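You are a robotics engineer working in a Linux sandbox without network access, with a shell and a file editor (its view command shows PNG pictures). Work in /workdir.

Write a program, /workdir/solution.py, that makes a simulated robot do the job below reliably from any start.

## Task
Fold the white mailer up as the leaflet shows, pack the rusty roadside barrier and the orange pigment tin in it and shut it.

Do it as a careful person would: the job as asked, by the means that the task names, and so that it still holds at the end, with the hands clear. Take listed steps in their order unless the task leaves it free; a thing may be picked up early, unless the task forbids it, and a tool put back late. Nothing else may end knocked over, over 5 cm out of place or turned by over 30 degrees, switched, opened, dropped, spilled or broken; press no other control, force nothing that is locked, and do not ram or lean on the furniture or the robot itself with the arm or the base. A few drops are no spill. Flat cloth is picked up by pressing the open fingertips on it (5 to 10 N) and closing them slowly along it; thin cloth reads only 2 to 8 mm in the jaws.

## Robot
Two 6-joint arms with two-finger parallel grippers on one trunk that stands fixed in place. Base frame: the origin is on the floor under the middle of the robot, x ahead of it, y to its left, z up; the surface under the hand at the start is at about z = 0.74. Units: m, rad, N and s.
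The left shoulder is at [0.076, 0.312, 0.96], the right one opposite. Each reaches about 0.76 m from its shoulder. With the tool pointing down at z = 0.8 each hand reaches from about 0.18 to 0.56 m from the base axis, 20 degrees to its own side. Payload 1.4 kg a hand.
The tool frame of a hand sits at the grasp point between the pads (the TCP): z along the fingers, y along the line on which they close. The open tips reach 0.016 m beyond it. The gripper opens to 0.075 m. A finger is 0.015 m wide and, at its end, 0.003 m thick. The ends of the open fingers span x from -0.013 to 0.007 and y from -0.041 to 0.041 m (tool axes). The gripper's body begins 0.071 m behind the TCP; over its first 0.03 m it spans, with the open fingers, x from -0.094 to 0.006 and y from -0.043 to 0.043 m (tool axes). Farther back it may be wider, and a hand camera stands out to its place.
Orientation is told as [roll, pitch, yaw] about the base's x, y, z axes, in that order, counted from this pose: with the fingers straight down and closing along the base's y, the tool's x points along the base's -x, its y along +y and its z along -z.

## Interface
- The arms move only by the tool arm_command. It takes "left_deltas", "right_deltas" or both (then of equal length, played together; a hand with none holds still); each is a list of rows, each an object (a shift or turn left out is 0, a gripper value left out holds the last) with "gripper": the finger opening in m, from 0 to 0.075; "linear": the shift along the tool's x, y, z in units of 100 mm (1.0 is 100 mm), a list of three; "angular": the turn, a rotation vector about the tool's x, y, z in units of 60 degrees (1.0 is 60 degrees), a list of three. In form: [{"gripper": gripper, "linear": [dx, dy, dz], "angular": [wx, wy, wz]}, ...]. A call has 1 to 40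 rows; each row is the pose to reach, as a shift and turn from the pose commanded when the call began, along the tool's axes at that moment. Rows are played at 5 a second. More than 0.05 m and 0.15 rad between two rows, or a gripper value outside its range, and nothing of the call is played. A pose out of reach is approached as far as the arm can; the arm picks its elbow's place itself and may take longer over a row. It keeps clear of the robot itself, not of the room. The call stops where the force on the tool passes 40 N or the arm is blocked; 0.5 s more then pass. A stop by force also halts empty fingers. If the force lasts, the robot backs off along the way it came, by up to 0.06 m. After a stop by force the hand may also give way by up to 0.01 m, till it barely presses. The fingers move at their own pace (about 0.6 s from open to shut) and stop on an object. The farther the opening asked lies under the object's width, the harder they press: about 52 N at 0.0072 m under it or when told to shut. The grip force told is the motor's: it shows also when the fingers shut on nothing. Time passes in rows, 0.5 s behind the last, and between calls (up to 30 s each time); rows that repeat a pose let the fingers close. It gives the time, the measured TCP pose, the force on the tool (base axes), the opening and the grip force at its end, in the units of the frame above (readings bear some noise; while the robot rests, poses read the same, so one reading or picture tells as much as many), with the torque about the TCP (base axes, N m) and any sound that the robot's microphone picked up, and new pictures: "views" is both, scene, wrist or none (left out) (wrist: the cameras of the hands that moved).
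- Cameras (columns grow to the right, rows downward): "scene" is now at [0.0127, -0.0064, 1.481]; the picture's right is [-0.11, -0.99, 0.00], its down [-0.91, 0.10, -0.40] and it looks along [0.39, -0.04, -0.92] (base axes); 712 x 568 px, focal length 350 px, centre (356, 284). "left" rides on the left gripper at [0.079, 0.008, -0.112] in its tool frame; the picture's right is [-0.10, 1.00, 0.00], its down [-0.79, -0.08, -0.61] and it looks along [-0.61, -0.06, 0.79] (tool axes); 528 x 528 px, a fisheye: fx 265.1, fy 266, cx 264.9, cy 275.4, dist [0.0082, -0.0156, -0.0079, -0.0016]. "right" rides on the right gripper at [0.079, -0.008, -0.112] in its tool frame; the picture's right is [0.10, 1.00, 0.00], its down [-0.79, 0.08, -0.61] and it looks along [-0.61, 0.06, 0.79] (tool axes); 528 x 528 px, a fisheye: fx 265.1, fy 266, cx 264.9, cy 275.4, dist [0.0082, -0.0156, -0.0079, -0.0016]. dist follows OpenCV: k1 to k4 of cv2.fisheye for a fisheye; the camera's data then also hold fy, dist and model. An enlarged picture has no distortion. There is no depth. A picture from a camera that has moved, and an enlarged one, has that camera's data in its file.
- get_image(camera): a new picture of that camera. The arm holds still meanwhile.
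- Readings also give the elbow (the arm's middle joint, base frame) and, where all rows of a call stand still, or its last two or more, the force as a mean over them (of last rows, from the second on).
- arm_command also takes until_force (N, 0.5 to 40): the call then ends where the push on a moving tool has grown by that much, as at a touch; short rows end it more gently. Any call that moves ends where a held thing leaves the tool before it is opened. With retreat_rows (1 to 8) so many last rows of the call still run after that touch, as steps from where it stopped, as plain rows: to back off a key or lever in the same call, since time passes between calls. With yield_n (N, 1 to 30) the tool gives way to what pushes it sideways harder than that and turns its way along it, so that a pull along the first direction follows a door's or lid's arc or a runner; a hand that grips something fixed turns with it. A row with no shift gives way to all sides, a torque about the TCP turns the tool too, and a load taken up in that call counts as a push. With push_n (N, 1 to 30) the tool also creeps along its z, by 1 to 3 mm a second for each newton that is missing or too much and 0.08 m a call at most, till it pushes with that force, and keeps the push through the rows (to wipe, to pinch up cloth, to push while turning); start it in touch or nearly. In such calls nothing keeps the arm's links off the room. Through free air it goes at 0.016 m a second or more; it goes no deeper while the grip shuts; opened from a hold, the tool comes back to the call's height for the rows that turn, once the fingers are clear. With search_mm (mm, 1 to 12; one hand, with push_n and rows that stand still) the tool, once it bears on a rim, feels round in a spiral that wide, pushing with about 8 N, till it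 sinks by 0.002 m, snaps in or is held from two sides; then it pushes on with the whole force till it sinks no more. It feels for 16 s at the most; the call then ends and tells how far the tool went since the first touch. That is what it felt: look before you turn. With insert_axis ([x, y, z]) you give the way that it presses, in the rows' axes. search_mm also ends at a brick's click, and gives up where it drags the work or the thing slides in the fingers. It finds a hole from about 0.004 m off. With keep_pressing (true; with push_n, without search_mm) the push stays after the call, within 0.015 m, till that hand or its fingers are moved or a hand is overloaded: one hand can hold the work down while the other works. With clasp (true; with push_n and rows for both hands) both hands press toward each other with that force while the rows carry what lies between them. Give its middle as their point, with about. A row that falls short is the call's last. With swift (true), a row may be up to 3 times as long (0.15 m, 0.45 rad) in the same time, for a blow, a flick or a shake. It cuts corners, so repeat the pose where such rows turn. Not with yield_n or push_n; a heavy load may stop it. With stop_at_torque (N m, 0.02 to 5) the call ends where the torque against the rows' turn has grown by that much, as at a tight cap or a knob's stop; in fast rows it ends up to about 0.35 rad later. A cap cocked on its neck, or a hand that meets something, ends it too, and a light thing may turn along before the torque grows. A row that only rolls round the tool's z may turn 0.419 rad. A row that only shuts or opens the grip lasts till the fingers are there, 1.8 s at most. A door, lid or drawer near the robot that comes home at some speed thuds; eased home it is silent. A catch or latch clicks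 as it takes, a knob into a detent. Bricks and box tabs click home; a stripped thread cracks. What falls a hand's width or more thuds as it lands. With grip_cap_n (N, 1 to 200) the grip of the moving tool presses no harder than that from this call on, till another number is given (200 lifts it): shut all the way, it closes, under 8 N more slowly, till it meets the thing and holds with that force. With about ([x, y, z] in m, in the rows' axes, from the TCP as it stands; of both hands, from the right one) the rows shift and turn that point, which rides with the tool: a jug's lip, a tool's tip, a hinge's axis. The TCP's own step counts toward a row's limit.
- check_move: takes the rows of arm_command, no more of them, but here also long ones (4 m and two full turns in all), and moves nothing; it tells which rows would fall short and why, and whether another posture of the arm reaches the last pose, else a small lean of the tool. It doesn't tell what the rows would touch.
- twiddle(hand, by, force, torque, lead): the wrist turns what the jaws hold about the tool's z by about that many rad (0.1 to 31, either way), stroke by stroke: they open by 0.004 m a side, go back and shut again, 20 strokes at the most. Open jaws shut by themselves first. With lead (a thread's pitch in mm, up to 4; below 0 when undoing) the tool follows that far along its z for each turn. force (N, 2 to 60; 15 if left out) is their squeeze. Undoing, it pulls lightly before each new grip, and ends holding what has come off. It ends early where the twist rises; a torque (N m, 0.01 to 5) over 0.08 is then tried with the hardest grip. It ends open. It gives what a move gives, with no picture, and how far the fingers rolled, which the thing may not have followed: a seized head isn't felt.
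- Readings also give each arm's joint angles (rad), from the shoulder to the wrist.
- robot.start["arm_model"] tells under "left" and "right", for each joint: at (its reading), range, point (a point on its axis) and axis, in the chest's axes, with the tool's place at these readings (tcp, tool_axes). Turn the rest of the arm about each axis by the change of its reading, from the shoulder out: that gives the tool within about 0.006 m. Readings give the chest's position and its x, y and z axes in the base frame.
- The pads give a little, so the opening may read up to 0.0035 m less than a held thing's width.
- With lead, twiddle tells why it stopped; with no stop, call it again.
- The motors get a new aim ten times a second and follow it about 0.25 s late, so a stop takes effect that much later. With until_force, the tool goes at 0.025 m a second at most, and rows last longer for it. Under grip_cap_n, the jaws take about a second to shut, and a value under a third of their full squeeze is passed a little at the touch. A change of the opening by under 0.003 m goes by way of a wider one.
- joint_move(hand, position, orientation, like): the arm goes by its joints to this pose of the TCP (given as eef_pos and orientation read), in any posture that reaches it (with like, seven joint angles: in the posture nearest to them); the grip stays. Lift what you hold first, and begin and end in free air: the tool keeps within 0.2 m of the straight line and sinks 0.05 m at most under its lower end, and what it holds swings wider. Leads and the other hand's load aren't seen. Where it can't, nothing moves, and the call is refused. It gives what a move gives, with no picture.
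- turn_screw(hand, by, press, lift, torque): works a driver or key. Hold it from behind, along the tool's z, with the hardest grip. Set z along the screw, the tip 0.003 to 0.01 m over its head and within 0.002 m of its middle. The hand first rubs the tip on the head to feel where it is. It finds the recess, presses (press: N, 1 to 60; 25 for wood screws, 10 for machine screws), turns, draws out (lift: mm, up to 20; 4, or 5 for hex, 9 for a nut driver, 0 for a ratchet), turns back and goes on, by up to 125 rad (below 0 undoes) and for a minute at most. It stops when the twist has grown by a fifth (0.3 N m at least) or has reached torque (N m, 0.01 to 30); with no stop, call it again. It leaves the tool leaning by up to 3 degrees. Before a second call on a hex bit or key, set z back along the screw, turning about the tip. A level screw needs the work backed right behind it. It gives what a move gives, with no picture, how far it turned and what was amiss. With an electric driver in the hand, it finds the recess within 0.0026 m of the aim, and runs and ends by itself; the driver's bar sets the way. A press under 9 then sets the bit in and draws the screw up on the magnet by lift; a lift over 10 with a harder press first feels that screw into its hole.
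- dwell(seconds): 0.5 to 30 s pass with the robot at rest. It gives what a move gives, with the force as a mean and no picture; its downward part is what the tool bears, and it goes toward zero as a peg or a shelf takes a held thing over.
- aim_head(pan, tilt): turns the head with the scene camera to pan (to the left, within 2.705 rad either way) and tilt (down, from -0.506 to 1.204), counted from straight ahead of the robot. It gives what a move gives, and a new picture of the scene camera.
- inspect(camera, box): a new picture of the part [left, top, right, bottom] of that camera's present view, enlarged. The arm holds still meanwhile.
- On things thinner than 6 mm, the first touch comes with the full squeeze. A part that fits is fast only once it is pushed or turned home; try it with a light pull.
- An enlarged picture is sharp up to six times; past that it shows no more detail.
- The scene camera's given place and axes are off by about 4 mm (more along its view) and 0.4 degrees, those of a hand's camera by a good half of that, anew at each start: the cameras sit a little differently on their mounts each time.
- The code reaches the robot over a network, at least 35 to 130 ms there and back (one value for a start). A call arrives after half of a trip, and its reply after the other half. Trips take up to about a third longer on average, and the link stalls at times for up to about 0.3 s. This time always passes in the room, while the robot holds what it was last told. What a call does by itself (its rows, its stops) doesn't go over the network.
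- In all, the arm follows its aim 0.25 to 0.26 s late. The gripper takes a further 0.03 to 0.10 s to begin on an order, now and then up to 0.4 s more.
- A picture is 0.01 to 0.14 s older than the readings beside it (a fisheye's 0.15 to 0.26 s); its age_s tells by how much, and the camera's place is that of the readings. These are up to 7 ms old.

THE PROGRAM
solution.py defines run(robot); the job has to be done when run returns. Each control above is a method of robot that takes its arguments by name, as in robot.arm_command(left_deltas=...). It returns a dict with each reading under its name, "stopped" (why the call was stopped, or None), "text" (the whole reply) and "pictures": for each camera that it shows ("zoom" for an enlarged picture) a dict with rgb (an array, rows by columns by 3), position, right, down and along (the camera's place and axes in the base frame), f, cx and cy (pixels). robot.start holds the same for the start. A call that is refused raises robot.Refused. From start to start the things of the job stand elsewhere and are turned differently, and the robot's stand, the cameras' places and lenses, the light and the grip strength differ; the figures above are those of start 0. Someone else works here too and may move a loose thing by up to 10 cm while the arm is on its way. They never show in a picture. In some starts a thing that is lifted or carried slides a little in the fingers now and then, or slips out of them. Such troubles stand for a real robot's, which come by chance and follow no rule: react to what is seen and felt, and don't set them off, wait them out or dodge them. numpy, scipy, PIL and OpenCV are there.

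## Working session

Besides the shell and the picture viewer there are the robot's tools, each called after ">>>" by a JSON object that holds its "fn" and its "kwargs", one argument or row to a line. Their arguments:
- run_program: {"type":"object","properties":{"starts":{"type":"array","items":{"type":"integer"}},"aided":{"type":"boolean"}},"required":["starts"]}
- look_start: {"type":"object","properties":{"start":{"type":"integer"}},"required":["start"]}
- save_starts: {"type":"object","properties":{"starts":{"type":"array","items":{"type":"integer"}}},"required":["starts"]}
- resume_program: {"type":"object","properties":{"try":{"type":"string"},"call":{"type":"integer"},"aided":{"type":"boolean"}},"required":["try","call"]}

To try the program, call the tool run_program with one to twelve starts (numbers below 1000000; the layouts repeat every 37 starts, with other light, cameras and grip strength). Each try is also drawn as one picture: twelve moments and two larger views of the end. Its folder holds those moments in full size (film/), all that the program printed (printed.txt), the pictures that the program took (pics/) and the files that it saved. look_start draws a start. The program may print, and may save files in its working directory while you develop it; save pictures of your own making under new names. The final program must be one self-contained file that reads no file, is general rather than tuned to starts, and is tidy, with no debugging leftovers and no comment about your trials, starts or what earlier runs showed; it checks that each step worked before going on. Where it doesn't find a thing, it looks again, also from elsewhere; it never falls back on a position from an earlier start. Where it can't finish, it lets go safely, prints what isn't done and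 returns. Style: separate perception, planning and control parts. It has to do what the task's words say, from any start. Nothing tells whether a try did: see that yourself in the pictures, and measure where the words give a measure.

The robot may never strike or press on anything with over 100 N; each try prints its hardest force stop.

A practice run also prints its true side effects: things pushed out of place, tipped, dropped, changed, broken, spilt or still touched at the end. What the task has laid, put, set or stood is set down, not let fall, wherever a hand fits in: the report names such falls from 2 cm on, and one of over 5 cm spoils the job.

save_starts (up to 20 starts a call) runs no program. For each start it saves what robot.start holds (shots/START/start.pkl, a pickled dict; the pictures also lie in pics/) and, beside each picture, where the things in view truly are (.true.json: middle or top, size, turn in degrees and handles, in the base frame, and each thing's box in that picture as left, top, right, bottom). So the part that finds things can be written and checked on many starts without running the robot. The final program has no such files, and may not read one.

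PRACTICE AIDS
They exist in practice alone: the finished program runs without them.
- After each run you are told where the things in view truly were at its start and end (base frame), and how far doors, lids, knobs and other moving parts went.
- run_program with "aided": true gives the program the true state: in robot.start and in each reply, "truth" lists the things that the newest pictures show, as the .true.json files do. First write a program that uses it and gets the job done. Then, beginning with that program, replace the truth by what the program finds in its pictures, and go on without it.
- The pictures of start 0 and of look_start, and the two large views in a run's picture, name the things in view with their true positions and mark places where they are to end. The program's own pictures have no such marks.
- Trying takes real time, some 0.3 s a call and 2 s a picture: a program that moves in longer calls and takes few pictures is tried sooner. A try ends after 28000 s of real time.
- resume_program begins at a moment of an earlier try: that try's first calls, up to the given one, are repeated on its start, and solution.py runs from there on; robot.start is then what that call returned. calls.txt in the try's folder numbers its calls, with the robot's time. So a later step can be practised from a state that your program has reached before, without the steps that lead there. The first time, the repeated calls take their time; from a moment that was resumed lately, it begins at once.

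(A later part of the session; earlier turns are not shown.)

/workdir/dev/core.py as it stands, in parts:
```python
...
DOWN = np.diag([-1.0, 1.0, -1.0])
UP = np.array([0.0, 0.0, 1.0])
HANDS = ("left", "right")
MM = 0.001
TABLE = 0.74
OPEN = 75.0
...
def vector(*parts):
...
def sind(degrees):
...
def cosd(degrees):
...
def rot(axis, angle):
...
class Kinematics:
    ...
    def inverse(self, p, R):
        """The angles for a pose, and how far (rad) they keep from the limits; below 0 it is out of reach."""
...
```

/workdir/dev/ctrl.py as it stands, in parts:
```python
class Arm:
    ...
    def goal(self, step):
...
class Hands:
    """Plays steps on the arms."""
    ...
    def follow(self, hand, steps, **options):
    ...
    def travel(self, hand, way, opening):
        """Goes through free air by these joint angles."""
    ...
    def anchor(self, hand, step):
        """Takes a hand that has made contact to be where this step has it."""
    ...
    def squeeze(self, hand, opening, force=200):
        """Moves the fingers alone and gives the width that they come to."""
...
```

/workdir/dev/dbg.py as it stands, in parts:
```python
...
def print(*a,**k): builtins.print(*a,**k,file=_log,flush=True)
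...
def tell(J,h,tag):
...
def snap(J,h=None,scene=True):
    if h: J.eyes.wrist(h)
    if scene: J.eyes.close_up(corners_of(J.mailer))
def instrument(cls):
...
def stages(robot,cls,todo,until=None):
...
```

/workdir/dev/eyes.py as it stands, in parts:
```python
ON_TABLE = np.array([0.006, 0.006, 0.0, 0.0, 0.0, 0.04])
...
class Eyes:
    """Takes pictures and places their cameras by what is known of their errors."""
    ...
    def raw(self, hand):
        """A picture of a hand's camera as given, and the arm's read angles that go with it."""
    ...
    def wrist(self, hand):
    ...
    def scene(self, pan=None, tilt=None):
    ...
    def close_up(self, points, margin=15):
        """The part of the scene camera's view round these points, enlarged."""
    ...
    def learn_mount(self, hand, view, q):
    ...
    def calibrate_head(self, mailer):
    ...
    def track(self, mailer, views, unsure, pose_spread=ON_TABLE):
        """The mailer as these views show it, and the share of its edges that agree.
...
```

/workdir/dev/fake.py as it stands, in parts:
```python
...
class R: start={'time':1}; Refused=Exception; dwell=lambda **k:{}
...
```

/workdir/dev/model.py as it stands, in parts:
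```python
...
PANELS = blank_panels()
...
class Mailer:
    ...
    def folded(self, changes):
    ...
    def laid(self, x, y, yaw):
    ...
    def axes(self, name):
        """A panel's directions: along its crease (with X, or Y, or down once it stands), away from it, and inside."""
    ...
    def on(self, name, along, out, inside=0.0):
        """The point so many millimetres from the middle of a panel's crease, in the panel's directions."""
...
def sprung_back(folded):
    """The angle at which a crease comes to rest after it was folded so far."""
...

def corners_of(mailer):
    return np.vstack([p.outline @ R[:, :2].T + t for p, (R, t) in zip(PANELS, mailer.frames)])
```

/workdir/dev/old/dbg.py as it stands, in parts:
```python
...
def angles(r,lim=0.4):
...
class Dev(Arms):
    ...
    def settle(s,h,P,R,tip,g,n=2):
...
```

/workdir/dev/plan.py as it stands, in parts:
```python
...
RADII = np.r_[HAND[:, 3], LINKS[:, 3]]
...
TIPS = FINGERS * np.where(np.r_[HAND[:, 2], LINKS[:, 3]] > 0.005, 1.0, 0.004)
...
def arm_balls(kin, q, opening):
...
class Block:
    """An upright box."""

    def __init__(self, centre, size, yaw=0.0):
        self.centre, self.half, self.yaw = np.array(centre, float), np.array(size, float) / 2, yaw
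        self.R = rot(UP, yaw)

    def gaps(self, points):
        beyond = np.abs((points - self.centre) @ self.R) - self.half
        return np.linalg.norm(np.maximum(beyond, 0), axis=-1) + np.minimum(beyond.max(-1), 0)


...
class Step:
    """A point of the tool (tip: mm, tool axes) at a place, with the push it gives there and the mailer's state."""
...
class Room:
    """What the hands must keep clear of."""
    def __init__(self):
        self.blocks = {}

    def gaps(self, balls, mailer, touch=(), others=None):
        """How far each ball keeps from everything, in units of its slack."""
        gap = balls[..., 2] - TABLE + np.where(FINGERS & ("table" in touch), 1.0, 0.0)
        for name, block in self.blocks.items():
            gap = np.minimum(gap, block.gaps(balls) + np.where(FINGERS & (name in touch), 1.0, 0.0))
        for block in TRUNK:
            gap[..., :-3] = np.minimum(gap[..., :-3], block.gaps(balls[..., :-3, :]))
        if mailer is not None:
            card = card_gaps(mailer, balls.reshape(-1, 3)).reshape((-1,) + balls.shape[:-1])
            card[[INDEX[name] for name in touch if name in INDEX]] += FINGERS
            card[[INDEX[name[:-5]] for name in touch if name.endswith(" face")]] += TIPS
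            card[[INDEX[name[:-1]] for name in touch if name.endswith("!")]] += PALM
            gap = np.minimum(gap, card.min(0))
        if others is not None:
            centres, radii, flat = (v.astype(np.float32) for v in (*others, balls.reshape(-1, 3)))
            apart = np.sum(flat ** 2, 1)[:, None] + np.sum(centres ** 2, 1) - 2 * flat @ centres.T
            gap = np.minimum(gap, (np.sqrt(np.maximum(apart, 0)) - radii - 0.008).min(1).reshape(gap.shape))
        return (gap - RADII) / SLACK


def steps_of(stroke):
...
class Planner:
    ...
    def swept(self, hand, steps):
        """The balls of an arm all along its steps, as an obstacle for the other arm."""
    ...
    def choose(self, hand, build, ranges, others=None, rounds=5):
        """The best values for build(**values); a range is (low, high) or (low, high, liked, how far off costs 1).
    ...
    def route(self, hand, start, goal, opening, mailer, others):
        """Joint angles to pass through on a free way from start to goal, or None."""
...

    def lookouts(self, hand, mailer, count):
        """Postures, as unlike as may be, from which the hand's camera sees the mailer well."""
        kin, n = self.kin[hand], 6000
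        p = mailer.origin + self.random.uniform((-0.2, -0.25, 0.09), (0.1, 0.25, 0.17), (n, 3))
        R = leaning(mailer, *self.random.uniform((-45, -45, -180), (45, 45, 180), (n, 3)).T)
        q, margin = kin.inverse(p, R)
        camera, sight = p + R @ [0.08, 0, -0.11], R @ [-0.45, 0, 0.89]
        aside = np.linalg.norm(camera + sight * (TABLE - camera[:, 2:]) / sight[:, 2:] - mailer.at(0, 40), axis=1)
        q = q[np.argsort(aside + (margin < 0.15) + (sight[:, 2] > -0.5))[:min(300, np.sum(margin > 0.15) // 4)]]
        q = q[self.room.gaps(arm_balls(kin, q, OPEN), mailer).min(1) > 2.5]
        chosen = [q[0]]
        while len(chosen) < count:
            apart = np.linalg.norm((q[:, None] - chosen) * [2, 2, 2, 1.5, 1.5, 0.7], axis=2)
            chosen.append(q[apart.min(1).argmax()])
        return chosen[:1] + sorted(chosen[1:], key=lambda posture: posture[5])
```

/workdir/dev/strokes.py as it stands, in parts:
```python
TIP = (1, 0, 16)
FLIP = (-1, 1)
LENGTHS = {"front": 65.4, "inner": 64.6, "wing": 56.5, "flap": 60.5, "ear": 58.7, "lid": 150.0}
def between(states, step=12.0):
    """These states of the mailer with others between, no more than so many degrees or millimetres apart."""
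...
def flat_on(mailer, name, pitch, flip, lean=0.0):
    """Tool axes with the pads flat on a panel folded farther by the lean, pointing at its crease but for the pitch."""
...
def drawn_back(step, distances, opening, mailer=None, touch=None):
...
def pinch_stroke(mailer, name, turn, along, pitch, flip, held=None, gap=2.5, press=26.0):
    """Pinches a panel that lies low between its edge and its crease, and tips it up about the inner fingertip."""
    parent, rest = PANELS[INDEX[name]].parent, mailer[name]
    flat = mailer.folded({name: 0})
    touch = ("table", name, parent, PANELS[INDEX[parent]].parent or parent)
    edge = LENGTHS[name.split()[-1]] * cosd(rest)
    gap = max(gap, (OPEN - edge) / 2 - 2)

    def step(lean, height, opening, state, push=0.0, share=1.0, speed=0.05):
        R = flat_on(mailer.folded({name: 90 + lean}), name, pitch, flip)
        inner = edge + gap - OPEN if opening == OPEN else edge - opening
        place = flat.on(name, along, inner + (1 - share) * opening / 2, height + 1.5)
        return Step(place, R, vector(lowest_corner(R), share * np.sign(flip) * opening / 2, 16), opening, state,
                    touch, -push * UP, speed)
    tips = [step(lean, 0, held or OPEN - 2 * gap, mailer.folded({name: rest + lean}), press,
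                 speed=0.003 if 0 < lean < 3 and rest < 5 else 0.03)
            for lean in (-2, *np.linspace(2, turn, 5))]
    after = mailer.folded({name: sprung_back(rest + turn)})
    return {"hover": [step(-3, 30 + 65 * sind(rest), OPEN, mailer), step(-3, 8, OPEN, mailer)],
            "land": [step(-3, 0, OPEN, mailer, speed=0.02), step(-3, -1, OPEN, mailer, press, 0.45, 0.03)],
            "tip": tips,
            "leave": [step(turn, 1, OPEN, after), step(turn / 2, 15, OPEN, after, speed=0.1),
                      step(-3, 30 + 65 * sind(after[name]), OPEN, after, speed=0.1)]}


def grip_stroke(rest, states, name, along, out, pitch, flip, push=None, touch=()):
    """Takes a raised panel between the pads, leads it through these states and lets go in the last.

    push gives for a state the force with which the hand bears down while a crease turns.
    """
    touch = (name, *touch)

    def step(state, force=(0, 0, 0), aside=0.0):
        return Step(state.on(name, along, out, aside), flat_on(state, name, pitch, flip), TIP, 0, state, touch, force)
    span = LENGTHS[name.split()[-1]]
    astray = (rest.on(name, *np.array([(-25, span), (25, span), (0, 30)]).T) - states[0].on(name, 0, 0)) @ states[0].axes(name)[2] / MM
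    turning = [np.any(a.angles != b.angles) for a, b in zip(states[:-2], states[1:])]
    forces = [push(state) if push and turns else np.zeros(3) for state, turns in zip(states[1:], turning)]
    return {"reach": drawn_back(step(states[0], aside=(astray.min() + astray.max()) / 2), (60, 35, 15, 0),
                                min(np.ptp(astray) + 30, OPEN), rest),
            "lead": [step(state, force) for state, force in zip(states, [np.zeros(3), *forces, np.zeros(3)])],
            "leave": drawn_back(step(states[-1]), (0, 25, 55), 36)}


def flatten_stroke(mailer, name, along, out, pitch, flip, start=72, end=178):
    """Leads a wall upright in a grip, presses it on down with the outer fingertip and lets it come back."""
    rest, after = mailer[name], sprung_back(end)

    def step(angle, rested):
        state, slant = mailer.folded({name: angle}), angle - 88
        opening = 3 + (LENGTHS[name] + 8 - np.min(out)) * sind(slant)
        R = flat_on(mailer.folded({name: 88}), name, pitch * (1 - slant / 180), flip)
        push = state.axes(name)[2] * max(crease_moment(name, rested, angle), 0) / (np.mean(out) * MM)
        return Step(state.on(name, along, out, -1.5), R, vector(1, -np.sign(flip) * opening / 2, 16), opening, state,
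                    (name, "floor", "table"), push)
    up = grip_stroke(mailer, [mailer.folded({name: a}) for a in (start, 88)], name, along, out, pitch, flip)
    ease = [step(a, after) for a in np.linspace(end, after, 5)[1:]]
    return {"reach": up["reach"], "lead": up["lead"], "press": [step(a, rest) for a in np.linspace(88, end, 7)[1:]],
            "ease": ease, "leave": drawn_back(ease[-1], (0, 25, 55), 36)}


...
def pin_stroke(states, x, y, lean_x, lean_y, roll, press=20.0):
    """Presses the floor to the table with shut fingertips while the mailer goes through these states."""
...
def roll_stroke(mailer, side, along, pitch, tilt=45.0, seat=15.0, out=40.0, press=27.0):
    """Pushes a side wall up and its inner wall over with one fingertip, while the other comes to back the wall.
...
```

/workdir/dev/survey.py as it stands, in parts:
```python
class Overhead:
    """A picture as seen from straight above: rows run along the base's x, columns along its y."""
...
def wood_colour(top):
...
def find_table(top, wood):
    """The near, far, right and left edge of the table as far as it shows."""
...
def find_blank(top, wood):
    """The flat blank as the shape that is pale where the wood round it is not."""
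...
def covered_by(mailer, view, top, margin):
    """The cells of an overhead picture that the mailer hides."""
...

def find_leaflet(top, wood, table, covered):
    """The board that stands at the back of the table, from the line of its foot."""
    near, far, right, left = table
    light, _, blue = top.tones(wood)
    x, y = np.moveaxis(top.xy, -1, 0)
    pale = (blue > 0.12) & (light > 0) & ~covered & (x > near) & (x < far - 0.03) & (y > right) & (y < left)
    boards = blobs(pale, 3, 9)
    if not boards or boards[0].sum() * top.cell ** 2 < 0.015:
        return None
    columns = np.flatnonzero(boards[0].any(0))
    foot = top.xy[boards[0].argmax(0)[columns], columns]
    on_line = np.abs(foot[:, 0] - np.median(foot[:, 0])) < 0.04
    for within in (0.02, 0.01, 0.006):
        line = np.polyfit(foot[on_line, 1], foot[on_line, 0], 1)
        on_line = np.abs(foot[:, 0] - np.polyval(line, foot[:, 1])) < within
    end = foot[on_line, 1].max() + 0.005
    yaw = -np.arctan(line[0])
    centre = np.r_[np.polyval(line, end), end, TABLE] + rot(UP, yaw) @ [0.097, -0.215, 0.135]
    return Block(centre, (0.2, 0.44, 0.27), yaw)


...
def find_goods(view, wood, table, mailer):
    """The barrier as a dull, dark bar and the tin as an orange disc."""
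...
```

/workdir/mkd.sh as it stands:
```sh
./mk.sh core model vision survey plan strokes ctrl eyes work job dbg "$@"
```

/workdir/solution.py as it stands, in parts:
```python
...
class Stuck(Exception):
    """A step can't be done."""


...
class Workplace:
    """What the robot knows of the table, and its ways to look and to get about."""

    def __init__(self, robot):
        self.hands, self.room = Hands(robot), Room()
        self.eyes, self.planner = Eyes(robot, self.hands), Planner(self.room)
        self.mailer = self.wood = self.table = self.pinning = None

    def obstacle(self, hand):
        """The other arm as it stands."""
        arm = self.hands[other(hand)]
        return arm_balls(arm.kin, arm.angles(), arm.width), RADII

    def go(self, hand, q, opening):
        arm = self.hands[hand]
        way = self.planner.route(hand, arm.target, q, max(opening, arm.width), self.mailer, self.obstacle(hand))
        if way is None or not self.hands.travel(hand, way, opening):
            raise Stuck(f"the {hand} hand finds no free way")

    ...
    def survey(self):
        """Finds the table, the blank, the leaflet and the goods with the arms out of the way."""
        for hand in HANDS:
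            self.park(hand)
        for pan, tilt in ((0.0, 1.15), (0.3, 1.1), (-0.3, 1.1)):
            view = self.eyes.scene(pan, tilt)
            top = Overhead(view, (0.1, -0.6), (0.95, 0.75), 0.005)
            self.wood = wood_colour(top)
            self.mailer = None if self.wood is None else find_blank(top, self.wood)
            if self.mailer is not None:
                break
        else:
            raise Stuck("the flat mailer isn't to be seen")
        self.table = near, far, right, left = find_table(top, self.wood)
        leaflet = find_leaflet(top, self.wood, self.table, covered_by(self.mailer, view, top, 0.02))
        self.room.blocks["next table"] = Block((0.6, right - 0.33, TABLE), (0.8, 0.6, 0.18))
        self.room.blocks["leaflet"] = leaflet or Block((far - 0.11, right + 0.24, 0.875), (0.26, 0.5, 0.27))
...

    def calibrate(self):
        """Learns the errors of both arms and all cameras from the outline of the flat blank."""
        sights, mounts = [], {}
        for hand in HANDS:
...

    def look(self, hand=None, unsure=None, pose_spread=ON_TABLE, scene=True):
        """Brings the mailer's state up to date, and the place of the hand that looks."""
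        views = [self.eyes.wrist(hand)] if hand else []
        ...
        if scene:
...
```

```bash
cd /workdir; mkdir -p dev/old2; cp dev/*.py dev/old2/; python3 - <<'E'
s=open('dev/plan.py').read()
s=s.replace('''    """An upright box."""

    def __init__(self, centre, size, yaw=0.0):
        self.centre, self.half, self.yaw = np.array(centre, float), np.array(size, float) / 2, yaw
        self.R = rot(UP, yaw)
''','''    """A box, turned by the yaw and leaning along its length."""

    def __init__(self, centre, size, yaw=0.0, lean=0.0):
        self.centre, self.half, self.yaw = np.array(centre, float), np.array(size, float) / 2, yaw
        self.R = rot(UP, yaw) @ rot((0, 1, 0), lean)
''')
s=s.replace('''        self.blocks = {}

''','''        self.blocks = {}
        self.near, self.far, self.right, self.left = 0.0, 1.0, -1.0, 1.0

    def on_table(self, points):
        """How far within the table's edges these points lie."""
        x, y = points[..., 0], points[..., 1]
        return np.minimum(np.minimum(x - self.near, self.far - x), np.minimum(y - self.right, self.left - y))

    def mailer_gaps(self, mailer, poses):
        """How far the mailer, laid at each (x, y, yaw), keeps from other things and from falling off the table."""
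        rim = (rim_of(mailer) - mailer.origin) @ mailer.R
        points = np.vstack([rim, [0, 0.02, 0]])
        x, y, yaw = np.moveaxis(poses[..., None, :], -1, 0)
        c, s = cosd(yaw), sind(yaw)
        points = vector(x + c * points[:, 0] - s * points[:, 1], y + s * points[:, 0] + c * points[:, 1],
                        TABLE + points[:, 2])
        gap = self.on_table(points[..., -1, :]) - 0.045
        for block in self.blocks.values():
            gap = np.minimum(gap, block.gaps(points).min(-1))
        return gap

''')
s=s.replace('''        for name, block in self.blocks.items():
            gap = np.minimum(gap, block.gaps(balls) + np''','''        if "footing" in touch:
            gap = np.minimum(gap, np.where(TIPS > 0.5, self.on_table(balls) - 0.003, 1.0))
        for name, block in self.blocks.items():
            gap = np.minimum(gap, block.gaps(balls) + np''')
s=s.replace('''    def lookouts(''','''    def slide_way(self, mailer, goal):
        """Poses (x, y, yaw) by which the mailer gets to the goal clear of all else, or None."""
        start = np.r_[mailer.origin[:2], mailer.yaw]
        turn = (goal[2] - start[2] + 180) % 360 - 180
        ends = vector(*goal[:2], start[2] + turn - np.sign(turn) * 360 * (np.arange(400) % 4 == 3))
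        shares = np.linspace(0, 1, 25)[1:, None, None]
        bulges = self.random.normal(size=(2, 400, 3)) * [0.07, 0.12, 20] * np.linspace(0, 1, 400)[:, None]
        ways = start + shares * (ends - start) + np.sin(np.pi * shares) * (bulges[0] + (2 * shares - 1) * bulges[1])
        gap = self.room.mailer_gaps(mailer, ways)
        cost = np.linalg.norm(np.diff(ways, axis=0) * [1, 1, 0.003], axis=2).sum(0)
        cost += 0.3 * np.mean(np.maximum(1 - gap / 0.03, 0) ** 2, 0)
        cost += np.mean(np.maximum(np.abs(ways[..., 0] - 0.38) - 0.06, 0), 0) * 5
        cost += 100 * (gap.min(0) < min(0.004, self.room.mailer_gaps(mailer, start) - 0.002))
        return ways[:, cost.argmin()] if cost.min() < 100 else None

    def lookouts(''')
open('dev/plan.py','w').write(s)

s=open('dev/model.py').read()
s=s[:s.index('def corners_of')]+'''def rim_of(mailer):
    """Points round all the panels."""
    rims = [np.linspace(p.outline, np.roll(p.outline, 1, 0), 4 if len(p.outline) < 8 else 1, endpoint=False)
            for p in PANELS]
    return np.vstack([rim.reshape(-1, 2) @ R[:, :2].T + t for rim, (R, t) in zip(rims, mailer.frames)])
'''
open('dev/model.py','w').write(s)

s=open('dev/survey.py').read()
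s=s.replace('''    centre = np.r_[np.polyval(line, end), end, TABLE] + rot(UP, yaw) @ [0.097, -0.215, 0.135]
    return Block(centre, (0.2, 0.44, 0.27), yaw)''','''    return leaflet_at(np.polyval(line, end), end, yaw)''')
s=s.replace('''def find_leaflet(''','''def leaflet_at(x, y, yaw, width=0.43):
    """The leaning board whose foot ends here on the left."""
    lean = np.radians(26)
    centre = np.r_[x, y, TABLE] + rot(UP, yaw) @ rot((0, 1, 0), lean) @ [0.06, -width / 2, 0.15]
    return Block(centre, (0.124, width, 0.31), yaw, lean)


def find_leaflet(''')
open('dev/survey.py','w').write(s)

s=open('dev/strokes.py').read()
s=s.replace('touch = ("table", name, parent,','touch = ("table", "footing", name, parent,')
i=s.index('def grip_stroke'); j=s.index('def flatten_stroke')
s=s[:i]+'''def grip_stroke(rest, states, name, along, out, pitch, flip, press=0.0, touch=()):
    """Takes a raised panel between the pads, leads it through these states and lets go in the last.

    The hand bears down with so many newtons while a crease turns.
    """
    touch = (name, *touch)

    def step(state, force=0.0, aside=0.0):
        return Step(state.on(name, along, out, aside), flat_on(state, name, pitch, flip), TIP, 0, state, touch,
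                    -force * UP)
    span = LENGTHS[name.split()[-1]]
    corners = rest.on(name, np.array([-25, 25, 0]), np.array([span, span, 30]))
    astray = (corners - states[0].on(name, 0, 0)) @ states[0].axes(name)[2] / MM
    forces = [0.0] + [press * np.any(a.angles != b.angles) for a, b in zip(states[:-2], states[1:])] + [0.0]
    return {"reach": drawn_back(step(states[0], aside=(astray.min() + astray.max()) / 2), (55, 35, 15, 0),
                                min(np.ptp(astray) + 28, OPEN), rest),
            "lead": [step(state, force) for state, force in zip(states, forces)],
            "leave": drawn_back(step(states[-1]), (0, 25, 50), 32)}


'''+s[j:]
open('dev/strokes.py','w').write(s)
E
sed -i 's/corners_of/rim_of/g' dev/eyes.py dev/work.py dev/dbg.py
cat > dev/moves.py <<'E'


class Move:
    """A stroke whose free values are yet to be chosen; build takes the mailer and those values."""

    def __init__(self, what, build, hands=HANDS, **ranges):
        self.what, self.build, self.hands, self.ranges = what, build, hands, ranges


class Plan:
    """A move with its hand and its values; called with the mailer, it gives the stroke."""

    def __init__(self, move, hand, cost, values):
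        self.move, self.hand, self.cost, self.values = move, hand, cost, values

    def __call__(self, mailer, **more):
        return self.move.build(mailer, **self.values, **more)


def through(mailer, changes):
    """The mailer's states as these changes, of creases or of its pose, are made one after the other."""
    states = [mailer]
    for change in changes:
        states.append(states[-1].folded(change) if isinstance(change, dict) else states[-1].laid(*change))
    return between(states[1:], 15)


SPOTS = {"front": (-80, 80), "inner": (-40, 40, 0, 60), "ear": (-4, 14, 5, 8)}
GRIPS = {"front": dict(along=(-75, 75, 0, 150), out=(22, 35), pitch=(-45, 45, 0, 40)),
         "inner": dict(along=(-45, 45, 0, 60), out=(25, 38), pitch=(-45, 45, 0, 40)),
         "ear": dict(along=(-12, 16), out=(18, 38), pitch=(-55, 125))}


def pinch_move(name, hands=HANDS):
    def build(mailer, along, **values):
        beside_notch = np.sign(along) * (24 + 0.7 * np.abs(along)) if name == "front" else along
        return pinch_stroke(mailer, name, 48, beside_notch, **values)
    return Move(f"the edge of the {name}", build, hands, along=SPOTS[name.split()[-1]], pitch=(-35, 35, 0, 12), flip=FLIP)


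def bend_move(name, changes, press=3.0, hands=HANDS, touch=(), **ranges):
    def build(mailer, **values):
        return grip_stroke(mailer, through(mailer, changes), name, press=press, touch=touch, **values)
    return Move("the " + name, build, hands, **{**GRIPS[name.split()[-1]], **ranges}, flip=FLIP)


def back_ear_move(side):
    ear = side + " back ear"
    return bend_move(ear, [{ear: 60}, {ear: 154}, {ear: 95}], out=(20, 32), pitch=(-55, 55, 0, 45))


def back_wall_move(side, angle):
    ear = side + " back ear"
    return bend_move(ear, [{ear: 88}, {"back": angle}, {"back": sprung_back(angle) + 7}])


def front_ear_move(side):
    ear = side + " front ear"

    def build(mailer, **values):
        changes = [{ear: max(mailer[ear], -10), "front": 89}, {ear: 158}, {ear: 92}, {"front": 91.5}]
        return grip_stroke(mailer, through(mailer, changes), ear, press=5.0, **values)
    return Move("the " + ear, build, along=(-8, 6), out=(28, 42), pitch=(55, 125, 90, 25), flip=FLIP)


def side_move(side):
    wall, inner = side + " wall", side + " inner"
    return bend_move(inner, [{inner: 60}, {inner: 106}, {wall: 25, inner: 80}, {wall: 60, inner: 56},
                             {wall: 31, inner: 60}], 1.0)


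def flatten_move(hand):
    return Move("the front wall", lambda mailer, **values: flatten_stroke(mailer, "front", **values), [hand],
                along=(-70, 70, 0, 60), out=(38, 45), pitch=(-35, 35, 0, 30), flip=FLIP)


def roll_move(side):
    return Move(f"the {side} roll", lambda mailer, **values: roll_stroke(mailer, side, **values), [side],
                along=(-30, 20), pitch=(0, 50), tilt=(30, 50, 45, 8))


def pin_move(hand, states=()):
    side = 1 if hand == "right" else -1
    return Move("the floor", lambda mailer, x, **values: pin_stroke([mailer, *states], side * x, **values), [hand],
                x=(-20, 62), y=(-25, 50), lean_x=(-35, 35, 0, 20), lean_y=(-35, 35, 0, 20), roll=(-180, 180))


def prop_move(hand, states=()):
    """Holds the back wall upright, and the mailer to the table, by a back ear."""
    ear = hand + " back ear"

    def build(mailer, **values):
        upright = through(mailer, [{ear: 88}, {"back": 91}])
        stroke = grip_stroke(mailer, upright, ear, press=3.0, **values)
        held = stroke["lead"][-1]
        stroke["stay"] = [Step(held.p, held.R, (0, 0, 0), 0, state, held.touch, -12 * UP)
                          for state in (held.mailer, *states)]
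        return stroke
    return Move("the " + ear, build, [hand], along=(-5, 18), out=(25, 42), pitch=(20, 80), flip=FLIP)
E
cat > dev/work.py <<'E'


class Stuck(Exception):
    """A step can't be done."""


def other(hand):
    return HANDS[1 - HANDS.index(hand)]


class Workplace:
    """What the robot knows of the table, and its ways to look and to get about."""

    def __init__(self, robot):
        self.hands, self.room = Hands(robot), Room()
        self.eyes, self.planner = Eyes(robot, self.hands), Planner(self.room)
        self.mailer = self.wood = self.holding = None

    def obstacle(self, hand):
        """The other arm as it stands."""
        arm = self.hands[other(hand)]
        return arm_balls(arm.kin, arm.angles(), arm.width), RADII

    def go(self, hand, q, opening):
        arm = self.hands[hand]
        way = self.planner.route(hand, arm.target, q, max(opening, arm.width), self.mailer, self.obstacle(hand))
        if way is None or not self.hands.travel(hand, way, opening):
            raise Stuck(f"the {hand} hand finds no free way")

    def go_to(self, hand, step):
        self.hands[hand].shift = np.zeros(3)
        self.go(hand, self.hands[hand].goal(step)[0], step.opening)

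    def park(self, hand):
        kin = self.hands[hand].kin
        q = kin.inverse(np.array([0.17, 0.55 * kin.side, 1.0]), rot(UP, 0.9 * kin.side) @ DOWN)[0]
        if np.abs(q - self.hands[hand].target).max() > 0.2:
            self.go(hand, q, OPEN)

    def survey(self):
        """Finds the table, the blank, the leaflet and the goods with the arms out of the way."""
        for hand in HANDS:
            self.park(hand)
        for pan, tilt in ((0.0, 1.15), (0.3, 1.1), (-0.3, 1.1)):
            view = self.eyes.scene(pan, tilt)
            top = Overhead(view, (0.1, -0.6), (0.95, 0.75), 0.005)
            self.wood = wood_colour(top)
            self.mailer = None if self.wood is None else find_blank(top, self.wood)
            if self.mailer is not None:
                break
        else:
            raise Stuck("the flat mailer isn't to be seen")
        room = self.room
        table = room.near, room.far, room.right, room.left = find_table(top, self.wood)
        room.far = max(room.far, room.near + 0.55)
        leaflet = find_leaflet(top, self.wood, table, covered_by(self.mailer, view, top, 0.02))
        room.blocks["next table"] = Block((0.6, room.right - 0.33, TABLE), (0.8, 0.6, 0.18))
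        room.blocks["leaflet"] = leaflet or leaflet_at(room.near + 0.33, room.right + 0.48, 0.0, 0.5)
        room.blocks.update(find_goods(view, self.wood, table, self.mailer))

    def calibrate(self):
        """Learns the errors of both arms and all cameras from the outline of the flat blank."""
        sights, mounts = [], {}
        for hand in HANDS:
            measured = []
            for q in self.planner.lookouts(hand, self.mailer, 6):
                self.go(hand, q, OPEN)
                view, read = self.eyes.raw(hand)
                measured += [e for e in [self.eyes.learn_mount(hand, view, read)] if e is not None]
                mounts[hand] = np.median(measured, 0) if measured else np.zeros(3)
                sight = self.eyes.sight(hand, view, read, self.mailer)
                if sight is not None:
                    sights.append(sight)
                    self.mailer = self.eyes.calibrate(sights, self.mailer, {h: mounts.get(h, np.zeros(3)) for h in HANDS})
            self.park(hand)
        self.eyes.calibrate_head(self.mailer)
        return sights

    def look(self, hand=None, unsure=None, pose_spread=ON_TABLE, scene=True):
        """Brings the mailer's state up to date, and the place of the hand that looks."""
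        views = [self.eyes.wrist(hand)] if hand else []
        hub = views[0].hub if hand else None
        if scene:
            views.append(self.eyes.close_up(rim_of(self.mailer)))
        self.mailer, agreed, expected = self.eyes.track(self.mailer, views, unsure or {}, pose_spread)
        if hand:
            self.hands[hand].shift = views[0].hub - hub
        return views, agreed, expected

    def plan(self, *moves, mailer=None, beside=None, rounds=5):
        """The best plan for any of these moves; from a cost of 100 on it can't be done."""
        mailer, best = mailer or self.mailer, None
        for move in moves:
            for hand in move.hands:
                if (self.holding and self.holding[0] == hand) or (best and best.cost < 2):
                    continue
                others = self.obstacle(hand) if self.holding else beside
                cost, values = self.planner.choose(hand, lambda **v: move.build(mailer, **v), move.ranges, others, rounds)
                if best is None or cost < best.cost:
                    best = Plan(move, hand, cost, values)
        return best

    def approach(self, plan):
        """Goes to where a stroke begins and gives the stroke as it fits what the hand sees from there."""
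        if plan.cost >= 100:
            raise Stuck(f"no hand can get at {plan.move.what}")
        if not self.holding:
            self.park(other(plan.hand))
        self.go_to(plan.hand, steps_of(plan(self.mailer))[0])
        self.look(plan.hand, scene=False)
        return plan(self.mailer)
E
cat > dev/skills.py <<'E'


class Skills(Workplace):
    """The strokes as the hands play them."""

    def pinch(self, plan, name):
        hand, stroke, rest = plan.hand, self.approach(plan), self.mailer[name]
        self.hands.follow(hand, stroke["hover"])
        self.hands.settle(hand)
        self.hands.follow(hand, stroke["land"])
        stroke = plan(self.mailer, held=self.hands.squeeze(hand, 40, 12))
        tell(self, hand, "shut")
        self.hands.anchor(hand, stroke["tip"][0])
        for step in stroke["tip"]:
            step.opening = 40
        self.hands.follow(hand, stroke["tip"])
        tell(self, hand, "tipped")
        self.hands.follow(hand, stroke["leave"], grip_cap_n=200)
        self.mailer = stroke["leave"][-1].mailer
        self.look(hand, {name: (rest - 3, self.mailer[name] + 30)})

    def take(self, plan):
        """Grips a panel and leads it; gives the stroke, or None where the fingers shut on nothing."""
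        hand, stroke = plan.hand, self.approach(plan)
        self.hands.follow(hand, stroke["reach"] + stroke["lead"][:1][:0])
        self.hands.follow(hand, stroke["lead"][:1])
        width = self.hands.squeeze(hand, 0)
        tell(self, hand, "gripped")
        for steps in ([[s] for s in stroke["lead"][1:]] if EACH else [stroke["lead"][1:]]):
            self.hands.follow(hand, steps)
            tell(self, hand, "led")
        return stroke

    def bend(self, plan, *names):
        """Leads a panel in a grip, lets go and looks at these creases."""
        before, stroke = self.mailer, self.take(plan)
        self.hands.follow(plan.hand, stroke["leave"])
        self.mailer = stroke["leave"][-1].mailer
        self.look(plan.hand, {name: (min(before[name], self.mailer[name] - 25), self.mailer[name] + 15) for name in names})

    def plan_with_hold(self, move, hold_move, mailer=None):
        """Plans a move together with the other hand's hold."""
        mailer, tried, beside = mailer or self.mailer, [], None
        while len(tried) < 4 and all(plan.cost + hold.cost > 12 for plan, hold in tried):
            plan = self.plan(move, mailer=mailer, beside=beside)
            steps = steps_of(plan(mailer))
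            hold = self.plan(hold_move(other(plan.hand), [step.mailer for step in steps[4:-3:2]]),
                             beside=self.planner.swept(plan.hand, steps))
            beside = self.planner.swept(hold.hand, hold(self.mailer)["stay"])
            tried.append((plan, hold))
        return min(tried, key=lambda pair: pair[0].cost + pair[1].cost)

    def pin(self, hold):
        stroke = self.approach(hold)
        self.hands.follow(hold.hand, stroke["hover"] + stroke["land"])
        tell(self, hold.hand, "pinned")
        self.holding = hold.hand, stroke["leave"]

    def prop(self, hold):
        stroke = self.take(hold)
        self.hands.follow(hold.hand, stroke["stay"][:1])
        tell(self, hold.hand, "propped")
        self.holding, self.mailer = (hold.hand, stroke["leave"]), stroke["lead"][-1].mailer

    def let_go(self):
        if self.holding:
            self.hands.follow(*self.holding)
        self.holding = None

    def flatten(self, plan):
        hand, stroke = plan.hand, self.approach(plan)
        self.hands.follow(hand, stroke["reach"] + stroke["lead"][:1])
        self.hands.squeeze(hand, 0)
        self.hands.follow(hand, stroke["lead"][1:])
        for steps in ([[s] for s in stroke["press"]] if EACH else [stroke["press"]]):
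            self.hands.follow(hand, steps)
            tell(self, hand, "pressed")
        for step in stroke["ease"]:
            self.hands.follow(hand, [step])
        self.hands.follow(hand, stroke["leave"])
        self.mailer = stroke["leave"][-1].mailer

    def roll(self, plan):
        """Rolls a side in; tells whether its tabs clicked."""
        hand, stroke = plan.hand, self.approach(plan)
        self.hands.follow(hand, stroke["reach"])
        steps = stroke["over"] + stroke["home"] + stroke["seat"]
        for part in ([[s] for s in steps] if EACH else [steps]):
            self.hands.follow(hand, part, grip_cap_n=25)
            tell(self, hand, "rolled")
        self.hands.squeeze(hand, 5, 8)
        tell(self, hand, "squeezed")
        snap(self, hand)
        self.hands.follow(hand, stroke["leave"], grip_cap_n=200)
        tell(self, hand, "off")
        self.mailer = stroke["leave"][-1].mailer
E
cat > dev/job.py <<'E'


class Job(Skills):
    def lift_edge(self, name):
        """Pinches a flat panel up till it rests high enough to be gripped."""
        for _ in range(6):
            if self.mailer[name] > 27:
                return
            self.pinch(self.plan(pinch_move(name)), name)
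        raise Stuck(f"the {name} doesn't come up")

    def slide_to(self, goal):
        for _ in range(5):
            m = self.mailer
            if np.linalg.norm(m.origin[:2] - goal[:2]) < 0.012 and abs((m.yaw - goal[2] + 180) % 360 - 180) < 4:
                return
            way = self.planner.slide_way(m, goal)
            if way is None:
                break
            handles = [name for name in ("front", "left back ear", "right back ear") if m[name] > 27]
            for count in (24, 17, 11, 6):
                plan = self.plan(*(slide_move(m, name, way[:count]) for name in handles))
                if plan.cost < 100:
                    break
            self.bend(plan, *handles)
        raise Stuck("the mailer can't be slid to where the hands reach it")
E
cat >> dev/moves.py <<'E'


def slide_move(mailer, name, way):
    """Slides the mailer by a raised panel; the front wall is stood up on the way."""
    held = max(mailer[name], 62)
    changes = [{name: held}, {name: max(held, 90)}, *way[:-1:3], way[-1], {name: max(mailer[name], 54)}]
    return bend_move(name, changes, **({"pitch": (-55, 125)} if "ear" in name else {}))
E
sed -i 's/plan strokes ctrl eyes work job/plan strokes moves ctrl eyes work skills job/' mkd.sh; cat mk.sh; echo "EACH=False" >> dev/dbg.py
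cat > dev/e20.py <<'E'
def init(J):
    J.holding=None; r=J.room; r.near,r.far,r.right,r.left=J.table; r.blocks['leaflet']=leaflet_at(0.617,0.01,0.0)
    J.lift_edge('front')
def slide(J): J.slide_to((0.36,0.21,-88))
def ear(side):
    def f(J):
        e=side+' back ear'; J.lift_edge(e); J.bend(J.plan(back_ear_move(side)),e)
    return f
def back(J):
    for _ in range(3):
        if J.mailer['back']>42: break
        for a in (91,78,66,55):
            p=J.plan(*(back_wall_move(s,a) for s in HANDS))
            if p.cost<20: break
        print('raise to',a); J.bend(p,'back')
def centre(J): J.slide_to((0.38,0.08,-90))
def run(robot):
    stages(robot,Job,[('cal',0),('front',init),('slide',slide),('lbe',ear('left')),('rbe',ear('right')),('back',back),('centre',centre)])
E
echo /workdir/runs/021_start2/cp_cal.pkl > resume.txt; ./mkd.sh e20; WHY=12 python3 dev/fake.py $(cat resume.txt) | grep -v "^reach\|^leave\|^lead\|^hover\|^land\|^tip" | tail -70
```

```text
#!/bin/bash
cd /workdir/dev; out=""; for f in "$@"; do out="$out $f.py"; done; cat $out > ../solution.py; python3 -m py_compile ../solution.py
python3 undef.py
>> front
  plan L 0.0 along=-35 pitch=0 flip=1 0.6s
  plan L 0.0 along=-10 pitch=-0 flip=1 0.6s
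== front call 46 t=39 real=1
>> slide
  plan L 120.2 along=6 out=25 pitch=-14 flip=0 1.0s
  plan R 245.4 along=75 out=25 pitch=-2 flip=-1 1.0s
  plan L 0.1 along=29 out=33 pitch=-6 flip=0 1.0s
  plan L 118.1 along=47 out=34 pitch=-18 flip=0 1.1s
  plan R 129.2 along=64 out=22 pitch=-45 flip=-0 1.1s
  plan L 4.4 along=40 out=35 pitch=-16 flip=0 1.0s
  plan R 9.7 along=48 out=22 pitch=-45 flip=-1 1.0s
== slide call 58 t=66 real=12
>> lbe
  plan L 0.0 along=5 pitch=-0 flip=-0 0.7s
  plan L 0.0 along=5 pitch=-0 flip=-0 0.6s
  plan L 0.6 along=11 out=32 pitch=-11 flip=-0 1.1s
== lbe call 76 t=121 real=14
>> rbe
  plan L 0.0 along=5 pitch=-2 flip=1 0.8s
  plan L 0.1 along=5 pitch=-3 flip=1 0.8s
  plan L 4.1 along=2 out=32 pitch=-35 flip=1 1.2s
  plan R 394.6 along=16 out=20 pitch=-55 flip=1 1.1s
== rbe call 94 t=176 real=18
>> back
  plan L 196.6 along=-12 out=32 pitch=28 flip=-1 0.8s
  plan R 588.8 along=-6 out=37 pitch=125 flip=1 0.7s
  plan L 225.6 along=-12 out=32 pitch=23 flip=1 1.0s
  plan R 549.2 along=-12 out=24 pitch=23 flip=-1 0.9s
  plan L 120.9 along=-11 out=36 pitch=13 flip=-1 1.0s
  plan R 581.6 along=-12 out=38 pitch=125 flip=0 1.0s
  plan L 140.2 along=-12 out=38 pitch=3 flip=0 1.0s
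  plan R 393.5 along=-12 out=24 pitch=11 flip=-0 1.0s
  plan L 3.1 along=15 out=38 pitch=12 flip=-1 0.9s
  plan R 581.6 along=-12 out=38 pitch=125 flip=0 0.9s
  plan L 14.1 along=2 out=36 pitch=4 flip=1 0.7s
  plan R 255.9 along=-11 out=21 pitch=13 flip=-1 0.9s
raise to 66
  plan L 0.0 along=-3 out=29 pitch=47 flip=-0 0.9s
raise to 91
== back call 106 t=203 real=30
>> centre
  plan L 3.4 along=2 out=22 pitch=-4 flip=1 1.1s
  plan R 5.1 along=75 out=22 pitch=-11 flip=-1 1.1s
  plan L 0.0 along=-1 out=21 pitch=24 flip=-0 0.9s
== centre call 112 t=216 real=35
```

>>> {"fn": "resume_program", "kwargs": {
  "try": "021_start2",
  "call": 34,
  "aided": true
}}

```text
start 2: the program ran to its end; ended at 426 s after 138 calls; force stops 1, the hardest at 40 N; side effects: none; picture: runs/037_start2/film.png
truly, at the start (base frame, m): white mailer middle [0.426, 0.18, 0.741], turned -42.0 degrees; rusty roadside barrier middle [0.4, -0.359, 0.752], turned 166.0 degrees; white mailer inside top [0.429, 0.183, 0.743], turned -42.0 degrees; orange pigment tin middle [0.401, -0.219, 0.749], turned 87.0 degrees; white mailer right front ear middle [0.454, 0.03, 0.741], turned to -0.0 degrees (shut 90.0, open 0.0); white mailer left inner wall middle [0.277, 0.317, 0.741], turned to 0.0 degrees (shut 90.0, open 0.0); white mailer left wall top middle [0.303, 0.293, 0.741], turned to 0.0 degrees (shut 90.0, open 0.0); white mailer left back ear middle [0.398, 0.331, 0.741], turned to 0.0 degrees (shut 90.0, open 0.0); white mailer left outer wall middle [0.329, 0.269, 0.741], turned to 0.0 degrees (shut 90.0, open 0.0); mailer leaflet middle [0.687, -0.216, 0.873], turned -95.0 degrees; white mailer front wall middle [0.363, 0.111, 0.741], turned to 0.0 degrees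 (shut 90.0, open 0.0); white mailer left lid wing middle [0.47, 0.394, 0.741], turned to 0.0 degrees (shut 90.0, open 0.0); white mailer right inner wall middle [0.576, 0.044, 0.741], turned to 0.0 degrees (shut 90.0, open 0.0); white mailer right wall top middle [0.549, 0.068, 0.741], turned to 0.0 degrees (shut 90.0, open 0.0); white mailer right outer wall middle [0.523, 0.092, 0.741], turned to 0.0 degrees (shut 90.0, open 0.0); white mailer left front ear middle [0.273, 0.194, 0.741], turned to -0.0 degrees (shut 90.0, open 0.0)
truly, at the end (base frame, m): white mailer middle [0.391, 0.212, 0.769], turned -80.0 degrees; rusty roadside barrier middle [0.4, -0.359, 0.752], turned 166.0 degrees; white mailer inside top [0.395, 0.213, 0.768], turned -80.0 degrees; orange pigment tin middle [0.401, -0.219, 0.749], turned 87.0 degrees; white mailer left outer wall middle [0.369, 0.341, 0.769], turned to 0.2 degrees (shut 90.0, open 0.0); white mailer left front ear middle [0.307, 0.322, 0.826], turned to 0.0 degrees (shut 90.0, open 0.0); white mailer left back ear middle [0.459, 0.326, 0.768], turned to 75.9 degrees (shut 90.0, open 0.0); white mailer left wall top middle [0.363, 0.376, 0.769], turned to -0.1 degrees (shut 90.0, open 0.0); white mailer left inner wall middle [0.358, 0.411, 0.769], turned to -0.1 degrees (shut 90.0, open 0.0); white mailer front wall middle [0.327, 0.201, 0.827], turned to 46.7 degrees (shut 90.0, open 0.0); white mailer back wall middle [0.478, 0.226, 0.742], turned to 25.6 degrees (shut 90.0, open 0.0); white mailer left lid wing middle [0.551, 0.351, 0.742], turned to 0.6 degrees (shut 90.0, open 0.0); white mailer lid middle [0.569, 0.242, 0.742], turned to 0.4 degrees (shut 90.0, open 0.0); white mailer right back ear middle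 [0.493, 0.126, 0.768], turned to 75.6 degrees (shut 90.0, open 0.0); white mailer right front ear middle [0.347, 0.08, 0.826], turned to -0.0 degrees (shut 90.0, open 0.0); white mailer right outer wall middle [0.412, 0.083, 0.769], turned to 0.0 degrees (shut 90.0, open 0.0)
truly, parts that move: white mailer right front ear turns from 90 (shut) to 0 (open) degrees: -0 at the start, -0 to -0 on the way, -0 at the end; white mailer left inner wall turns from 90 (shut) to 0 (open) degrees: 0 at the start, -0.1 to 0 on the way, -0.1 at the end; white mailer left wall top turns from 90 (shut) to 0 (open) degrees: 0 at the start, -0.1 to 0 on the way, -0.1 at the end; white mailer left back ear turns from 90 (shut) to 0 (open) degrees: 0 at the start, 0 to 95.6 on the way, 75.9 at the end; white mailer left outer wall turns from 90 (shut) to 0 (open) degrees: 0 at the start, 0 to 0.7 on the way, 0.2 at the end; white mailer front wall turns from 90 (shut) to 0 (open) degrees: 0 at the start, 0 to 101.1 on the way, 46.7 at the end; white mailer left lid wing turns from 90 (shut) to 0 (open) degrees: 0 at the start, 0 to 0.7 on the way, 0.6 at the end; white mailer right inner wall turns from 90 (shut) to 0 (open) degrees: 0 at the start, -0.1 to 0 on the way, -0 at the end
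```

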